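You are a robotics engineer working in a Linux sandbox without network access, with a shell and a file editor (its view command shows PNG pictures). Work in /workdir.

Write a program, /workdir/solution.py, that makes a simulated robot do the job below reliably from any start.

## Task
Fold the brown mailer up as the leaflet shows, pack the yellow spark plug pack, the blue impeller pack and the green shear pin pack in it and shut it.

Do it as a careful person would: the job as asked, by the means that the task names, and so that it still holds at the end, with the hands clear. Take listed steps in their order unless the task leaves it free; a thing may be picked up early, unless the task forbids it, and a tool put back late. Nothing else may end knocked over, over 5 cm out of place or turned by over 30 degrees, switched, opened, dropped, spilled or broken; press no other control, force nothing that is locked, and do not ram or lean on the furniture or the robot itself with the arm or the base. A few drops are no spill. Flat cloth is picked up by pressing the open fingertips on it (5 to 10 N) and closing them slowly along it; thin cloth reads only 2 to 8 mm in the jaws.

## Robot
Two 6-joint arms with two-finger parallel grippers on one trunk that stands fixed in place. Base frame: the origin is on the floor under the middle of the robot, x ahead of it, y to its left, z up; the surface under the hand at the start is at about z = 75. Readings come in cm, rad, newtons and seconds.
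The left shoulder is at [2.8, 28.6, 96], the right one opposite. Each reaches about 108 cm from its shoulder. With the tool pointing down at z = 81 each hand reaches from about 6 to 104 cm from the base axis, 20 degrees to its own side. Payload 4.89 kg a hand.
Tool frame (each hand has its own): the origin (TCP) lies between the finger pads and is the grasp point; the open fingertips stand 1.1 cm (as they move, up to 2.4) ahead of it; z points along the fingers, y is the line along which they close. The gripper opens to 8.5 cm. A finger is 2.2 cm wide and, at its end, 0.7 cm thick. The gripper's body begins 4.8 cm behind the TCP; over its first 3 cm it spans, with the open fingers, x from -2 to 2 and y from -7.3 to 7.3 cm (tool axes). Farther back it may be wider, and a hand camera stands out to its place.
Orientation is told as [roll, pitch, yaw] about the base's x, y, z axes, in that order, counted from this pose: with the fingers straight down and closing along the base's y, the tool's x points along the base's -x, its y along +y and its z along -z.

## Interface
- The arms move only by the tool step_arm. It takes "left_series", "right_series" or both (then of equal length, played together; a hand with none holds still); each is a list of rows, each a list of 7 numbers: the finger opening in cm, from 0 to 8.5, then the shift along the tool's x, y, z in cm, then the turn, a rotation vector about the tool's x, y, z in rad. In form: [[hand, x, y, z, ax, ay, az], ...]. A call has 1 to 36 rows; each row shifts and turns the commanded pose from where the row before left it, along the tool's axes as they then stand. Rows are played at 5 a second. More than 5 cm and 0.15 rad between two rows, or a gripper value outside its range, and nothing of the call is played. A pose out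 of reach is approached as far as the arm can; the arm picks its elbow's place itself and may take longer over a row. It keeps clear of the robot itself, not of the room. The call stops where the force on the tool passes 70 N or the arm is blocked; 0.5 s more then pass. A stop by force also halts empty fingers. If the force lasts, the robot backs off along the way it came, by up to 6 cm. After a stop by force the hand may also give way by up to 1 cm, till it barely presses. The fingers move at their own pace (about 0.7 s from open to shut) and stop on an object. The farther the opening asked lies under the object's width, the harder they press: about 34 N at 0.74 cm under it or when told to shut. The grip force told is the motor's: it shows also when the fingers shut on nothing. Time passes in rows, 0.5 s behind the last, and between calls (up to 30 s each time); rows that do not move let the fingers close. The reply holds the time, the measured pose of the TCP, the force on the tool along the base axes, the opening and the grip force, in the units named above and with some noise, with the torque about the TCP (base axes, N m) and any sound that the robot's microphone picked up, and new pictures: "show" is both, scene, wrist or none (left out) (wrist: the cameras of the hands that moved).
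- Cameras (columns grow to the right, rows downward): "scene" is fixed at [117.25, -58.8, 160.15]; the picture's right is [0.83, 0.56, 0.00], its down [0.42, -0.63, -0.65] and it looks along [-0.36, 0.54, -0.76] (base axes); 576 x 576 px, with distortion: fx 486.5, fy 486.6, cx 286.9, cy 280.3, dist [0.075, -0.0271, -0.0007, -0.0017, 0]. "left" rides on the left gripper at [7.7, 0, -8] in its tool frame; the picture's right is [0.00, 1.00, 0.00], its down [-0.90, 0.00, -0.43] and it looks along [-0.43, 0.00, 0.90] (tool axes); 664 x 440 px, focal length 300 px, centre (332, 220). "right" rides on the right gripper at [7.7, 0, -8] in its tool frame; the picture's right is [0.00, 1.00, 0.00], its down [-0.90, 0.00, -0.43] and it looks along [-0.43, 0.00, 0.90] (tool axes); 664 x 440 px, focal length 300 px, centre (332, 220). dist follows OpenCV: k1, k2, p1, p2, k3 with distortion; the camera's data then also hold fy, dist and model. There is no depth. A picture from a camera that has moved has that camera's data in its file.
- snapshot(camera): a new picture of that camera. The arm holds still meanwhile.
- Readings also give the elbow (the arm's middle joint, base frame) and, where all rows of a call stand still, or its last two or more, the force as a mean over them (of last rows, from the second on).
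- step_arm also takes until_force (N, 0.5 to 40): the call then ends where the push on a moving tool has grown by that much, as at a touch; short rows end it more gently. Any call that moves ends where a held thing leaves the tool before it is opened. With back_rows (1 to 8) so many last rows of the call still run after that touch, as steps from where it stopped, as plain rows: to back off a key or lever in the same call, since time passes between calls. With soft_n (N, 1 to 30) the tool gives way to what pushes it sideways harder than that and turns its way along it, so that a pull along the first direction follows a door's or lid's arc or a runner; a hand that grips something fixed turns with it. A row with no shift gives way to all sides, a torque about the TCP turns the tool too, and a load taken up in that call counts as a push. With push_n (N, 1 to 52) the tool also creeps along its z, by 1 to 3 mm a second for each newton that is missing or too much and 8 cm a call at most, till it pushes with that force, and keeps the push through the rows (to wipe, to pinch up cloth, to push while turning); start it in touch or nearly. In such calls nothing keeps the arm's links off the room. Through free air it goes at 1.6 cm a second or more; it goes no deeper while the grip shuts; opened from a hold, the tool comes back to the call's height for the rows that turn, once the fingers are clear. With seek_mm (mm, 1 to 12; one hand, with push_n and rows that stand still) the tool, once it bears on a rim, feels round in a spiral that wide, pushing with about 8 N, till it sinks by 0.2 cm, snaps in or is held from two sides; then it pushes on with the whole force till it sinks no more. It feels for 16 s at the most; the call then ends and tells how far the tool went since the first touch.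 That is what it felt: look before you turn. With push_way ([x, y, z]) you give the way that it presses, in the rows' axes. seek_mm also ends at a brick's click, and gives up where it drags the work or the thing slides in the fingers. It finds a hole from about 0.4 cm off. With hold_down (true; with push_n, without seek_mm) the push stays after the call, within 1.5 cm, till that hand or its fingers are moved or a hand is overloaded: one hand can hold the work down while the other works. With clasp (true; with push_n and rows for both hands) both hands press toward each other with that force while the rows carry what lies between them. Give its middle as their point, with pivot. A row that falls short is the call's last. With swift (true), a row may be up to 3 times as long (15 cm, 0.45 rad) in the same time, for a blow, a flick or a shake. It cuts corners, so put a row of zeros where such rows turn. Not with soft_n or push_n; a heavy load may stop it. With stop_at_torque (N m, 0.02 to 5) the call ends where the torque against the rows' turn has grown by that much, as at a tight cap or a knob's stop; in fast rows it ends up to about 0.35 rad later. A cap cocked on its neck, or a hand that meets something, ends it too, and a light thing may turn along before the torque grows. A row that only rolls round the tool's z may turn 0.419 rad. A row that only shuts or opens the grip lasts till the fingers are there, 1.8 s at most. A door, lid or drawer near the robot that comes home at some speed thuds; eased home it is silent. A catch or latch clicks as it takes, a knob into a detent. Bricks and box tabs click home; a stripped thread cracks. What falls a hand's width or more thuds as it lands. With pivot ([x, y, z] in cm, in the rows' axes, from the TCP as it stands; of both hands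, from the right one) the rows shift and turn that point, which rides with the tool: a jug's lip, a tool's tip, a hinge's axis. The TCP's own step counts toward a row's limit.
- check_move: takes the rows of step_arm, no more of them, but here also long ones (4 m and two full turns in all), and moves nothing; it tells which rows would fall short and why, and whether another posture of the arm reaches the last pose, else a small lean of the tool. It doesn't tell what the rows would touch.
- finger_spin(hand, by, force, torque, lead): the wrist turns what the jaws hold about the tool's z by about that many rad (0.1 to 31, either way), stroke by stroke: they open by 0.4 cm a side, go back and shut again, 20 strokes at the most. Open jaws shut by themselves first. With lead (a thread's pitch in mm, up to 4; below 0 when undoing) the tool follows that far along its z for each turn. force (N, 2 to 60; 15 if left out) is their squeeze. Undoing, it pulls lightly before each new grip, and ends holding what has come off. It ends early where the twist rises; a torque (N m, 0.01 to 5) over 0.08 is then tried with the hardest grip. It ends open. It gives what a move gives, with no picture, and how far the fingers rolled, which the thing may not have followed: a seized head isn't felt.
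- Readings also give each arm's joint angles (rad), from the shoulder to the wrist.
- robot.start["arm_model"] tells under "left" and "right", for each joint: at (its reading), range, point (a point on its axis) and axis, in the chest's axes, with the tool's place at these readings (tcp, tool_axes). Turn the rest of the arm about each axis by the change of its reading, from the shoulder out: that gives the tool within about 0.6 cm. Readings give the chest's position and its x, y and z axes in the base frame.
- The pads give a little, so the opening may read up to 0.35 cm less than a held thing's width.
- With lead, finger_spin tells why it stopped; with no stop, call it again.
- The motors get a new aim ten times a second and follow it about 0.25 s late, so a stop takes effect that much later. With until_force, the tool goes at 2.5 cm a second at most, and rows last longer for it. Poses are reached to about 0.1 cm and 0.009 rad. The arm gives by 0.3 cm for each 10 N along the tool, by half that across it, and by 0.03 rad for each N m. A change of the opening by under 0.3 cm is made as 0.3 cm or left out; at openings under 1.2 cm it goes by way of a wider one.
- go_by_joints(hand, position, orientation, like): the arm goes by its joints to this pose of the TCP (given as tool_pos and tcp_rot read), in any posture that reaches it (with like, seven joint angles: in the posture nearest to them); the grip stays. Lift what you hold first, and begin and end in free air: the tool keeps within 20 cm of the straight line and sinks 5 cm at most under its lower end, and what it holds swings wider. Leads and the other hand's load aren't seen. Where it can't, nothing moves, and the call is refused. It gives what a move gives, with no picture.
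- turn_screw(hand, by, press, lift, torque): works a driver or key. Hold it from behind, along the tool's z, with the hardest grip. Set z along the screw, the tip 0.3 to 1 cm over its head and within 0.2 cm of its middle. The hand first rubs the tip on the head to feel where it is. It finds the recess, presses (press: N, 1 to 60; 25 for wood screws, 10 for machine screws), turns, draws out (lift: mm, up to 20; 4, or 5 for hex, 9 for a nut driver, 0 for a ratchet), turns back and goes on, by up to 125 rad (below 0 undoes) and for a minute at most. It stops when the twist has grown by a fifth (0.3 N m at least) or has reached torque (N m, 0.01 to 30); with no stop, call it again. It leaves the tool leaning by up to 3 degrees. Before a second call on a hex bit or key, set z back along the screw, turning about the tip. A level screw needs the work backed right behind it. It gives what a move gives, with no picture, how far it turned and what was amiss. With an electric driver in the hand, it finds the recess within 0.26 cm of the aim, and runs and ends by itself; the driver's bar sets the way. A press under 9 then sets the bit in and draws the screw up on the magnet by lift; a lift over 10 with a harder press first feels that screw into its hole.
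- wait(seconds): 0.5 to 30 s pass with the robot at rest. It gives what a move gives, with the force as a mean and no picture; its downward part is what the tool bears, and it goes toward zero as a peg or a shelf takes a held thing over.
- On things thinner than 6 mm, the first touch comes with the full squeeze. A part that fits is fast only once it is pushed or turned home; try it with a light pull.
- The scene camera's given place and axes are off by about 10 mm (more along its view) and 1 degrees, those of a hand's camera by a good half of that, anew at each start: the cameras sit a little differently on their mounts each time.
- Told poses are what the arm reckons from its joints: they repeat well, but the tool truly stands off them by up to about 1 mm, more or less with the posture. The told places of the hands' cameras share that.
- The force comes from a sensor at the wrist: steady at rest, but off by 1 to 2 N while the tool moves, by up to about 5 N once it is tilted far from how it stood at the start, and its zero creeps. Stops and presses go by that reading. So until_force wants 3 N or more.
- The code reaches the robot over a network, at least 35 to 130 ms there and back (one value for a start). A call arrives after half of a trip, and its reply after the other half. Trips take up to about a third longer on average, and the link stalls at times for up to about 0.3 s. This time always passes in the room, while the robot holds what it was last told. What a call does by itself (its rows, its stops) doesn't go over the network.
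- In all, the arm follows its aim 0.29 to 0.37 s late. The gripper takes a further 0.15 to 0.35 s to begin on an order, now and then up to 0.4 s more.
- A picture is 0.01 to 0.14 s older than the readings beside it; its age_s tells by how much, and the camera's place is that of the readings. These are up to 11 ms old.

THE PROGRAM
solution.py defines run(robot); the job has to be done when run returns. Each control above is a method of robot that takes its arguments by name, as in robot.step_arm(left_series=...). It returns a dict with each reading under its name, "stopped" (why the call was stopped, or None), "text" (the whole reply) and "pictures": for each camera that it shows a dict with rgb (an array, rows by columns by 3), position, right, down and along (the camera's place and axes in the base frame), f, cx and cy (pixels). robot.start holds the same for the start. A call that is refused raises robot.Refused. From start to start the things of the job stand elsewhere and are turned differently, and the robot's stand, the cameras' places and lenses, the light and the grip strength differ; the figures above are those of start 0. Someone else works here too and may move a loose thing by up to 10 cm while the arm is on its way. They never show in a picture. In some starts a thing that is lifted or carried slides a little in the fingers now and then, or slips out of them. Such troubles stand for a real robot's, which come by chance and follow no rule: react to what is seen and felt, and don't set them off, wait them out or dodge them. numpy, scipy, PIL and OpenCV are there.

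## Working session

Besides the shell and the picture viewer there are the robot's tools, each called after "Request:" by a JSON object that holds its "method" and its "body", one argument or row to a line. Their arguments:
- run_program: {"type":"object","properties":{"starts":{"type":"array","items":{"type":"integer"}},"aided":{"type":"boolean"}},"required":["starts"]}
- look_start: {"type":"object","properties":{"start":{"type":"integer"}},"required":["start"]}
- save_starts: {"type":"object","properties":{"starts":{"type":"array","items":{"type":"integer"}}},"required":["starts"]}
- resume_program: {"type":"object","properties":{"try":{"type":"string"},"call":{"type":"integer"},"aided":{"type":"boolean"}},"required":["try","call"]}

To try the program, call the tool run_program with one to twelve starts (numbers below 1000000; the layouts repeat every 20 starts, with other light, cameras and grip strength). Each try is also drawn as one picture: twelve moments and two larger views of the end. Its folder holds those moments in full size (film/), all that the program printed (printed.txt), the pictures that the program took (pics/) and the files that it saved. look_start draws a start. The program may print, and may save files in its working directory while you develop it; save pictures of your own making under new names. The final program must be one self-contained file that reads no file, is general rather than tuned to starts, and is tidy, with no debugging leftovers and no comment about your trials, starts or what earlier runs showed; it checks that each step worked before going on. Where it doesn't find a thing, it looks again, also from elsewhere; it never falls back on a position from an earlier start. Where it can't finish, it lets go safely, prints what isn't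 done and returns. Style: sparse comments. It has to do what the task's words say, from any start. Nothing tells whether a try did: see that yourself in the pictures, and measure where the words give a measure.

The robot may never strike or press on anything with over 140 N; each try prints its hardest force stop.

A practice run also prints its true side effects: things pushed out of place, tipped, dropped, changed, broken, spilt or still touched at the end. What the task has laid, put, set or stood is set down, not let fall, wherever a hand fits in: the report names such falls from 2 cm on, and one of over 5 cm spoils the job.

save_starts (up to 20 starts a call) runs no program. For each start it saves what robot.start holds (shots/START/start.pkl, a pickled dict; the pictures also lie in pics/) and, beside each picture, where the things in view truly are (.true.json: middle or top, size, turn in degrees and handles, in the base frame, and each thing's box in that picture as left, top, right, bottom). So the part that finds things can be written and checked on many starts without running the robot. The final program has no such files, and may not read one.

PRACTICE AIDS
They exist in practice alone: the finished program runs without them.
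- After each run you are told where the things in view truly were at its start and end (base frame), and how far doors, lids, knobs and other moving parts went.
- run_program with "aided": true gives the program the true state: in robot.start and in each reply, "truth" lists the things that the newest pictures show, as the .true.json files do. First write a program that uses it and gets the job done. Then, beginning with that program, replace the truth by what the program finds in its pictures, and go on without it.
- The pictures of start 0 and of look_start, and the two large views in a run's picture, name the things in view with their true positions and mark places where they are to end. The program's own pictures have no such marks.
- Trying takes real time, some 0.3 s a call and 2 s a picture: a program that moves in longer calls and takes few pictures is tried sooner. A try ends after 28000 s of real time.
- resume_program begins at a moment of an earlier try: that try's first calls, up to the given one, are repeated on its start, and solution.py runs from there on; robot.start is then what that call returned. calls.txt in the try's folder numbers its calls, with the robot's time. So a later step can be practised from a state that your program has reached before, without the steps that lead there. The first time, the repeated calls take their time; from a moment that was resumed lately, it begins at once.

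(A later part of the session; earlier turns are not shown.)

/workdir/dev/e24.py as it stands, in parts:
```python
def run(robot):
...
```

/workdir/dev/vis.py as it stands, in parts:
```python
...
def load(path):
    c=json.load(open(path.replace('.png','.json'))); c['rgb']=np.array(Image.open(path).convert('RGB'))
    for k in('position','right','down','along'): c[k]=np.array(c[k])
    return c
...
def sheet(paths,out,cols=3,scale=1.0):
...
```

```bash
cd /workdir; grep -v "^  text" runs/044_start3/printed.txt | cut -c1-220 | head -14; python -c "
import sys,glob; sys.path.insert(0,'dev')
from vis import *
f=sorted(glob.glob('runs/044_start3/pics/*.png')); print(f)
sheet([x for x in f if '000' not in x][:2]+sorted(glob.glob('runs/044_start3/film/*.png'))[5:7],'v/a.png',cols=2)"
```

```text
bent t=90 r tip[8.22 0.69 4.27] F[-0.75 10.78 25.1 ] g0.0 | backwall=147 Lbackear=-22 Lfrontear=-8 Linnerwall=1 Llidwing=1 Louterwall=-0 Rbackear=-21 Rfrontear=-8 | [52.9  19.59] -86.0
held t=94 r tip[8.22 0.65 4.24] F[-0.31  9.95 25.1 ] g0.0 | backwall=147 Lbackear=-26 Lfrontear=-8 Linnerwall=1 Llidwing=1 Louterwall=-1 Rbackear=-21 Rfrontear=-8 | [52.9  19.59] -86.0
held t=99 r tip[8.21 0.61 4.22] F[-0.18  8.93 25.1 ] g0.0 | backwall=147 Lbackear=-26 Lfrontear=-8 Linnerwall=1 Llidwing=1 Louterwall=-1 Rbackear=-21 Rfrontear=-8 | [52.9  19.59] -86.0
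held t=104 r tip[8.22 0.59 4.22] F[-0.03  8.22 25.  ] g0.0 | backwall=147 Lbackear=-26 Lfrontear=-8 Linnerwall=1 Llidwing=1 Louterwall=-1 Rbackear=-22 Rfrontear=-8 Routerwall=0 | [52.9  19.59] -86.0
held t=108 r tip[8.22 0.57 4.22] F[ 0.35  7.89 25.1 ] g0.0 | backwall=147 Lbackear=-26 Lfrontear=-8 Linnerwall=1 Llidwing=1 Louterwall=-1 Rbackear=-22 Rfrontear=-8 Routerwall=0 | [52.9  19.59] -86.0
held t=113 r tip[8.22 0.56 4.22] F[ 0.02  7.42 25.2 ] g0.0 | backwall=147 Lbackear=-26 Lfrontear=-8 Linnerwall=1 Llidwing=1 Louterwall=-2 Rbackear=-22 Rfrontear=-8 Routerwall=1 | [52.9  19.59] -86.0
held t=117 r tip[8.22 0.55 4.23] F[ 0.08  6.91 25.1 ] g0.0 | backwall=147 Lbackear=-26 Lfrontear=-8 Linnerwall=1 Llidwing=1 Louterwall=-2 Rbackear=-22 Rfrontear=-8 Routerwall=1 | [52.9  19.59] -86.0
held t=123 r tip[8.22 0.56 4.23] F[ 0.07  6.71 25.2 ] g0.0 | backwall=147 Lbackear=-26 Lfrontear=-8 Linnerwall=1 Llidwing=1 Louterwall=-2 Rbackear=-22 Rfrontear=-8 Routerwall=1 | [52.9  19.59] -86.0
look back up t=129 r tip[25.98 -0.63 19.91] F[ 0.53  0.78 -0.2 ] g0.0 | backwall=87 frontwall=84 Lbackear=-12 Lfrontear=-8 Linnerwall=1 Llidwing=1 Lwalltop=-1 lid=1 Rfrontear=-8 | [52.35 19.59] -87.7
gripped t=134 l tip[-4.41 -6.24  3.4 ] F[ 0.27 -0.81  0.4 ] g0.28 | backwall=86 frontwall=90 Lbackear=-12 Lfrontear=-8 Linnerwall=0 Llidwing=1 Lwalltop=-1 lid=1 Rfrontear=-8 | [52.35 19.59] -87.7
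bent t=143 r tip[ 6.19 -2.78  1.63] F[ 1.1  1.6 -0.3] g0.0 | backwall=82 frontwall=90 Lbackear=-12 Lfrontear=-8 Lwalltop=-1 lid=1 Rbackear=-10 Rfrontear=150 | [52.35 19.59] -90.0
held t=149 r tip[ 6.19 -2.77  1.63] F[ 1.2  1.7 -0.2] g0.0 | backwall=82 frontwall=90 Lbackear=-12 Lfrontear=-8 Lwalltop=-1 lid=1 Rbackear=-10 Rfrontear=150 | [52.35 19.59] -90.0
off t=152 r tip[18.96 -0.01  5.92] F[0.5 0.8 0.3] g0.0 | backwall=82 frontwall=90 Lbackear=-12 Lfrontear=-8 Lwalltop=-1 lid=1 Rbackear=-10 Rfrontear=88 | [52.35 19.59] -90.0
bent t=158 r tip[6.21 2.66 1.6 ] F[1.4 0.3 0.6] g0.0 | backwall=87 frontwall=90 Lbackear=-12 Lfrontear=-8 Lwalltop=-1 lid=1 Rbackear=148 Rfrontear=88 | [52.35 19.59] -90.0
['runs/044_start3/pics/048_right.png', 'runs/044_start3/pics/048_scene.png', 'runs/044_start3/pics/061_right.png', 'runs/044_start3/pics/064_right.png', 'runs/044_start3/pics/080_right.png', 'runs/044_start3/pics/098_left.png', 'runs/044_start3/pics/100_left.png', 'runs/044_start3/pics/103_left.png', 'runs/044_start3/pics/104_left.png', 'runs/044_start3/pics/106_left.png', 'runs/044_start3/pics/107_left.png', 'runs/044_start3/pics/108_left.png', 'runs/044_start3/pics/109_left.png', 'runs/044_start3/pics/110_left.png', 'runs/044_start3/pics/113_left.png']
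```

View /workdir/v/a.png

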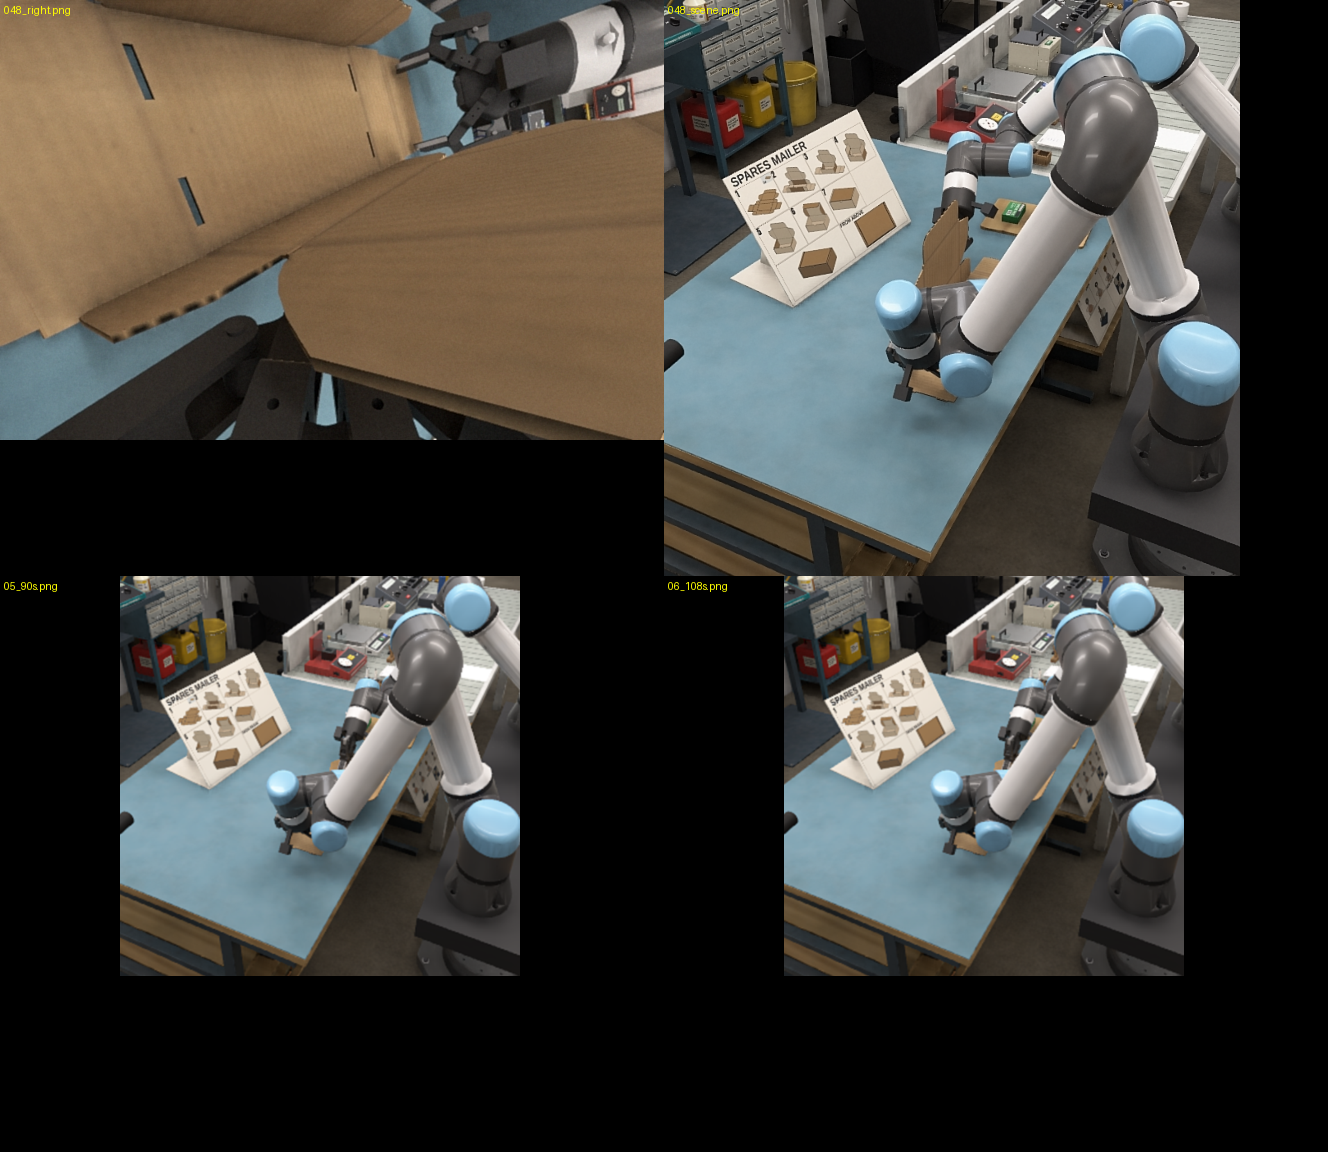

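```bash
cd /workdir
ls shots/5 shots/5/pics; python -c "
import sys,glob; sys.path.insert(0,'dev')
from vis import *
fs=[]
for n in (1,5,8,14):
    fs+=sorted(glob.glob(f'shots/{n}/pics/*.png'))
sheet(fs,'v/a.png',cols=3,scale=0.75)"; cat shots/5/pics/*left.json; head -c 1500 shots/5/pics/*left.true.json
```

```text
shots/5:
pics
start.pkl

shots/5/pics:
000_left.json
000_left.png
000_left.true.json
000_right.json
000_right.png
000_right.true.json
000_scene.json
000_scene.png
000_scene.true.json
{"position": [54.27, 12.29, 115.64], "right": [0.0009, 1.0, -0.0004], "down": [0.9031, -0.0007, 0.4295], "along": [0.4295, -0.0007, -0.9031], "f": 300.5, "cx": 332.0, "cy": 220.0, "age_s": 0.116}{"time_s": 0.0, "things": [{"name": "brown mailer", "centre": [53.8, 8.4, 75.1], "size": [20.6, 12.3, 0.3], "yaw": -66.0, "tilt": 0, "foot_top_z": [75.0, 75.3], "box": [200, 0, 402, 157]}, {"name": "yellow spark plug pack", "centre": [68.4, -24.3, 77.1], "size": [9.0, 2.6, 2.4], "yaw": -91.0, "tilt": 0, "foot_top_z": [75.9, 78.3], "box": [18, 186, 106, 210]}, {"name": "brown mailer inside", "top": [54.2, 8.6, 75.3], "size": [16.2, 9.6], "yaw": -66.0}, {"name": "blue impeller pack", "centre": [61.4, -24.1, 77.2], "size": [5.6, 5.4, 2.6], "yaw": -91.0, "tilt": 0, "foot_top_z": [75.9, 78.5], "box": [0, 121, 79, 170]}, {"name": "green shear pin pack", "centre": [53.4, -24.0, 76.9], "size": [7.0, 4.2, 2.0], "yaw": -91.0, "tilt": 0, "foot_top_z": [75.9, 77.9], "box": [0, 52, 60, 94]}, {"name": "used spark plug", "centre": [72.4, -54.5, 79.4], "size": [2.4, 2.1, 8.1], "yaw": -180.0, "tilt": 0, "foot_top_z": [75.4, 83.5]}, {"name": "used spark plug", "centre": [76.0, -54.5, 79.4], "size": [2.4, 2.1, 8.1], "yaw": -180.0, "tilt": 0, "foot_top_z": [75.4, 83.5]}, {"name": "spares board", "centre": [59.9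, -24.1, 75.4], "size": [15.0, 26.0, 0.9], "yaw": -91.0, "tilt": 0, "foot_top_z": [75.0, 75.9], "box": [0, 7, 136, 224]}, {"name": "spark plug block", "centre": [72.4, -54.5, 76.5], "size": [10.8, 3.6, 3.0], "yaw": -180.0, "tilt": 0, "foot_top_z": [75.0, 78.0]}, {"name": "brown mailer back wall", "centre": [62.3, 12.2, 75.1], "moves": "turns", "axis": [0.4, -0.92, 0.0], "pivot": [59.4, 10.
```

View /workdir/v/a.png

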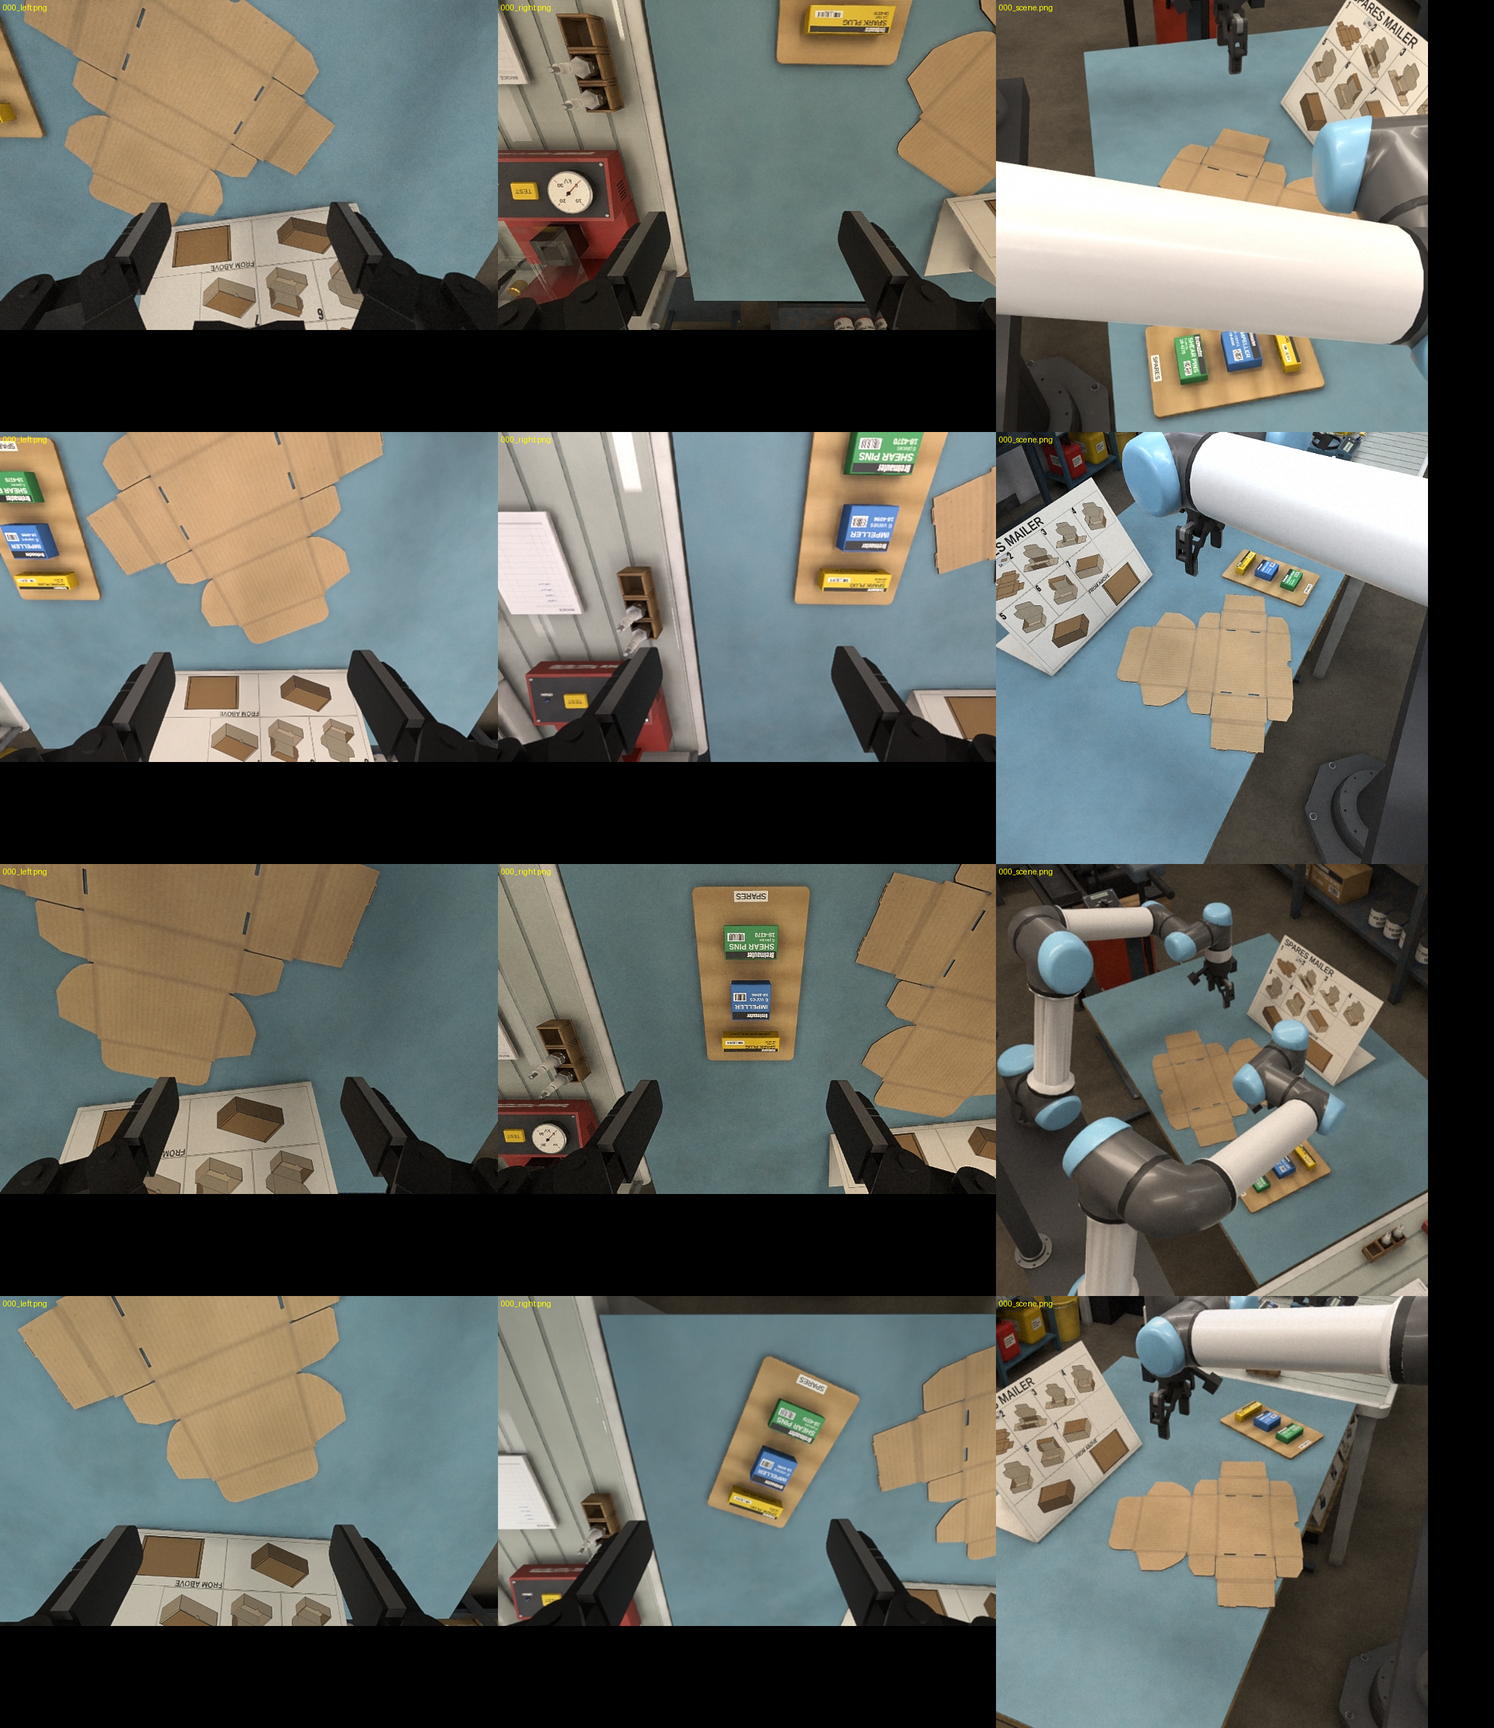

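```bash
cd /workdir; cat > dev/stats.py <<'E'
import sys,json,glob; sys.path.insert(0,'dev')
from vis import *
for n in range(20):
    out=[]
    for cam in ('left','right','scene'):
        p=f'shots/{n}/pics/000_{cam}.png'; c=load(p); im=c['rgb'].astype(float).reshape(-1,3)
        r,g,b=im.T; s=im.sum(1)+20; ch=(r-b)/s
        card=(ch>0.1)&(s>200)&(abs((g-b)/(r-b+1e-3)-0.55)<0.2); tab=(ch<-0.03)&(s>150)
        dark=c['rgb'][400:,:80].reshape(-1,3)
        out.append(f"{cam[0]} card{np.median(im[card],0).astype(int)} {np.median(ch[card]):.2f} tab{np.median(im[tab],0).astype(int)} {np.percentile(ch[tab],50):.2f}"+(f" dk{np.median(dark,0).astype(int)}" if cam=='left' else ''))
    print(n,*out, list(json.load(open(f'shots/{n}/pics/000_left.json')).keys())[4:] if n<2 else '', c.get('dist') is not None)
E
python dev/stats.py; python -c "
import pickle
d=pickle.load(open('/workdir/shots/5/start.pkl','rb')); print(d.keys()); print({k:(v if k!='rgb' else v.shape) for k,v in d['pictures']['scene'].items()}); print({k:(v if k!='rgb' else v.shape) for k,v in d['pictures']['left'].items()})
for n in range(20):
    d=pickle.load(open(f'/workdir/shots/{n}/start.pkl','rb')); print(n,[(round(p['f']),p['rgb'].shape[:2],p.get('dist') is not None,p.get('model')) for p in d['pictures'].values()], d['left_tool_pos'], d['right_tool_pos'])
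"
```

```text
0 l card[170 136  96] 0.18 tab[107 130 134] -0.07 dk[18 16 15] r card[178 141 101] 0.18 tab[112 136 143] -0.07 s card[89 74 57] 0.13 tab[121 143 145] -0.05 ['f', 'cx', 'cy', 'age_s'] True
1 l card[176 143 103] 0.16 tab[107 133 139] -0.08 dk[32 30 28] r card[168 131  85] 0.20 tab[104 125 120] -0.04 s card[152 123  85] 0.16 tab[123 151 156] -0.07 ['f', 'cx', 'cy', 'age_s'] True
2 l card[197 155 108] 0.19 tab[124 147 149] -0.06 dk[33 29 26] r card[152 120  80] 0.19 tab[101 123 124] -0.06 s card[169 128  88] 0.20 tab[112 129 128] -0.04  True
3 l card[187 157 120] 0.14 tab[115 148 162] -0.11 dk[102 131 145] r card[200 165 121] 0.16 tab[123 155 165] -0.09 s card[174 144 107] 0.15 tab[121 151 162] -0.09  True
4 l card[177 146 109] 0.15 tab[112 140 151] -0.09 dk[60 56 51] r card[176 147 112] 0.14 tab[109 139 156] -0.11 s card[158 134  98] 0.14 tab[102 132 141] -0.10  True
5 l card[204 164 121] 0.16 tab[123 151 160] -0.08 dk[68 60 49] r card[200 159 113] 0.18 tab[120 145 155] -0.08 s card[190 164 128] 0.12 tab[113 149 167] -0.12  True
6 l card[154 124  89] 0.17 tab[ 93 115 122] -0.08 dk[17 15 14] r card[182 148 104] 0.17 tab[106 132 143] -0.09 s card[152 127  92] 0.15 tab[ 91 118 128] -0.10  True
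7 l card[193 159 117] 0.16 tab[120 151 160] -0.09 dk[31 29 27] r card[161 131  97] 0.15 tab[102 128 138] -0.09 s card[194 156 115] 0.16 tab[124 150 161] -0.08  True
8 l card[140 113  78] 0.18 tab[ 85 107 108] -0.07 dk[29 27 24] r card[152 120  79] 0.20 tab[ 89 109 108] -0.06 s card[140 112  77] 0.18 tab[ 95 116 117] -0.06  True
9 l card[185 151 108] 0.16 tab[117 145 153] -0.08 dk[48 44 38] r card[162 135  94] 0.16 tab[ 97 124 129] -0.09 s card[160 128  91] 0.17 tab[102 126 131] -0.08  True
10 l card[153 126  93] 0.15 tab[ 88 111 119] -0.09 dk[22 20 19] r card[179 142  96] 0.18 tab[110 135 144] -0.08 s card[172 139 105] 0.16 tab[114 138 150] -0.09  True
11 l card[186 153 114] 0.15 tab[116 144 154] -0.09 dk[31 30 28] r card[187 159 118] 0.14 tab[117 151 161] -0.10 s card[202 168 126] 0.15 tab[128 160 171] -0.09  True
12 l card[163 137 100] 0.15 tab[100 129 137] -0.10 dk[28 28 26] r card[184 150 107] 0.17 tab[106 132 139] -0.08 s card[159 132  96] 0.16 tab[112 144 153] -0.09  True
13 l card[174 146 108] 0.15 tab[105 136 146] -0.10 dk[66 65 51] r card[196 169 126] 0.14 tab[116 153 167] -0.11 s card[202 164 120] 0.16 tab[127 156 164] -0.08  True
14 l card[176 148 106] 0.15 tab[108 139 145] -0.09 dk[105 137 143] r card[171 141 100] 0.16 tab[103 130 135] -0.08 s card[184 149 106] 0.17 tab[119 145 150] -0.07  True
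15 l card[181 149 105] 0.17 tab[116 145 147] -0.07 dk[25 23 20] r card[174 145 104] 0.16 tab[110 140 147] -0.09 s card[191 156 111] 0.17 tab[127 156 161] -0.07  True
16 l card[145 123  92] 0.14 tab[ 88 115 127] -0.11 dk[15 15 14] r card[158 131  95] 0.16 tab[ 98 125 134] -0.10 s card[156 136 103] 0.13 tab[ 98 131 147] -0.12  True
17 l card[158 145 113] 0.10 tab[ 95 136 154] -0.15 dk[29 32 33] r card[165 142 109] 0.13 tab[ 99 132 150] -0.13 s card[138 119  92] 0.13 tab[ 87 117 132] -0.12  True
18 l card[202 162 118] 0.17 tab[126 151 157] -0.07 dk[38 35 31] r card[215 170 123] 0.17 tab[132 156 165] -0.07 s card[182 145 106] 0.16 tab[126 147 153] -0.06  True
19 l card[153 133  97] 0.14 tab[ 93 125 133] -0.11 dk[18 18 17] r card[175 153 113] 0.13 tab[100 134 146] -0.11 s card[167 143 107] 0.14 tab[106 139 152] -0.11  True
dict_keys(['stopped', 'text', 'time', 'left_tool_pos', 'left_tcp_rot', 'left_contact_force', 'left_wrist_torque', 'left_finger_gap', 'left_finger_force', 'left_joint angles', 'left_elbow', 'right_tool_pos', 'right_tcp_rot', 'right_contact_force', 'right_wrist_torque', 'right_finger_gap', 'right_finger_force', 'right_joint angles', 'right_elbow', 'chest position', 'chest axes', 'pictures', 'arm_model'])
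{'position': array([ 33.74,  60.6 , 150.69]), 'right': array([-0.879 , -0.4768,  0.    ]), 'down': array([-0.3662,  0.6751, -0.6404]), 'along': array([ 0.3053, -0.5629, -0.7681]), 'f': 492.5, 'cx': 286.9, 'cy': 280.3, 'fy': 492.6, 'dist': array([ 0.075 , -0.0271, -0.0007, -0.0017,  0.    ]), 'model': 'radial', 'age_s': 0.096, 'rgb': (576, 576, 3)}
{'position': array([ 54.27,  12.29, 115.64]), 'right': array([ 9.e-04,  1.e+00, -4.e-04]), 'down': array([ 9.031e-01, -7.000e-04,  4.295e-01]), 'along': array([ 4.295e-01, -7.000e-04, -9.031e-01]), 'f': 300.5, 'cx': 332.0, 'cy': 220.0, 'age_s': 0.116, 'rgb': (440, 664, 3)}
0 [(486, (576, 576), True, 'radial'), (300, (440, 664), False, None), (300, (440, 664), False, None)] [53.45, 16.95, 108.62] [68.5, -25.55, 102.34]
1 [(709, (576, 576), True, 'radial'), (300, (440, 664), False, None), (300, (440, 664), False, None)] [57.85, 17.85, 103.57] [68.81, -34.95, 99.35]
2 [(486, (576, 576), True, 'radial'), (300, (440, 664), False, None), (300, (440, 664), False, None)] [68.35, 23.28, 103.19] [57.97, -26.83, 101.57]
3 [(777, (576, 576), True, 'radial'), (300, (440, 664), False, None), (300, (440, 664), False, None)] [53.84, 15.6, 100.45] [69.74, -24.95, 102.01]
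4 [(592, (576, 576), True, 'radial'), (300, (440, 664), False, None), (300, (440, 664), False, None)] [61.7, 18.6, 103.25] [60.35, -34.89, 103.44]
5 [(492, (576, 576), True, 'radial'), (300, (440, 664), False, None), (300, (440, 664), False, None)] [61.87, 12.32, 107.62] [64.64, -39.06, 98.67]
6 [(657, (576, 576), True, 'radial'), (300, (440, 664), False, None), (300, (440, 664), False, None)] [62.53, 50.86, 100.64] [58.94, -13.11, 101.47]
7 [(553, (576, 576), True, 'radial'), (300, (440, 664), False, None), (300, (440, 664), False, None)] [59.98, 40.09, 103.17] [54.38, -13.68, 107.12]
8 [(777, (576, 576), True, 'radial'), (300, (440, 664), False, None), (300, (440, 664), False, None)] [65.97, 40.41, 98.38] [55.24, -9.14, 101.32]
9 [(648, (576, 576), True, 'radial'), (300, (440, 664), False, None), (300, (440, 664), False, None)] [65.39, 33.93, 102.51] [55.22, -9.76, 100.39]
10 [(777, (576, 576), True, 'radial'), (300, (440, 664), False, None), (300, (440, 664), False, None)] [62.48, 29.08, 102.34] [60.5, -34.69, 99.24]
11 [(762, (576, 576), True, 'radial'), (300, (440, 664), False, None), (300, (440, 664), False, None)] [54.22, 14.27, 103.58] [59.06, -26.78, 104.98]
12 [(777, (576, 576), True, 'radial'), (300, (440, 664), False, None), (300, (440, 664), False, None)] [63.77, 37.29, 105.9] [63.19, -21.73, 105.74]
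13 [(488, (576, 576), True, 'radial'), (300, (440, 664), False, None), (300, (440, 664), False, None)] [63.84, 25.12, 108.14] [67.67, -23.73, 99.6]
14 [(725, (576, 576), True, 'radial'), (300, (440, 664), False, None), (300, (440, 664), False, None)] [66.99, 20.35, 102.99] [52.86, -29.43, 101.47]
15 [(777, (576, 576), True, 'radial'), (300, (440, 664), False, None), (300, (440, 664), False, None)] [64.55, 16.59, 105.44] [53.75, -36.32, 108.69]
16 [(777, (576, 576), True, 'radial'), (300, (440, 664), False, None), (300, (440, 664), False, None)] [54.28, 14.1, 100.78] [53.14, -33.43, 103.41]
17 [(777, (576, 576), True, 'radial'), (300, (440, 664), False, None), (300, (440, 664), False, None)] [64.62, 19.47, 99.76] [58.43, -34.06, 103.33]
18 [(609, (576, 576), True, 'radial'), (300, (440, 664), False, None), (300, (440, 664), False, None)] [55.87, 33.88, 108.76] [63.86, -24.03, 99.98]
19 [(777, (576, 576), True, 'radial'), (300, (440, 664), False, None), (300, (440, 664), False, None)] [59.26, 29.36, 101.33] [55.93, -23.92, 104.27]
```

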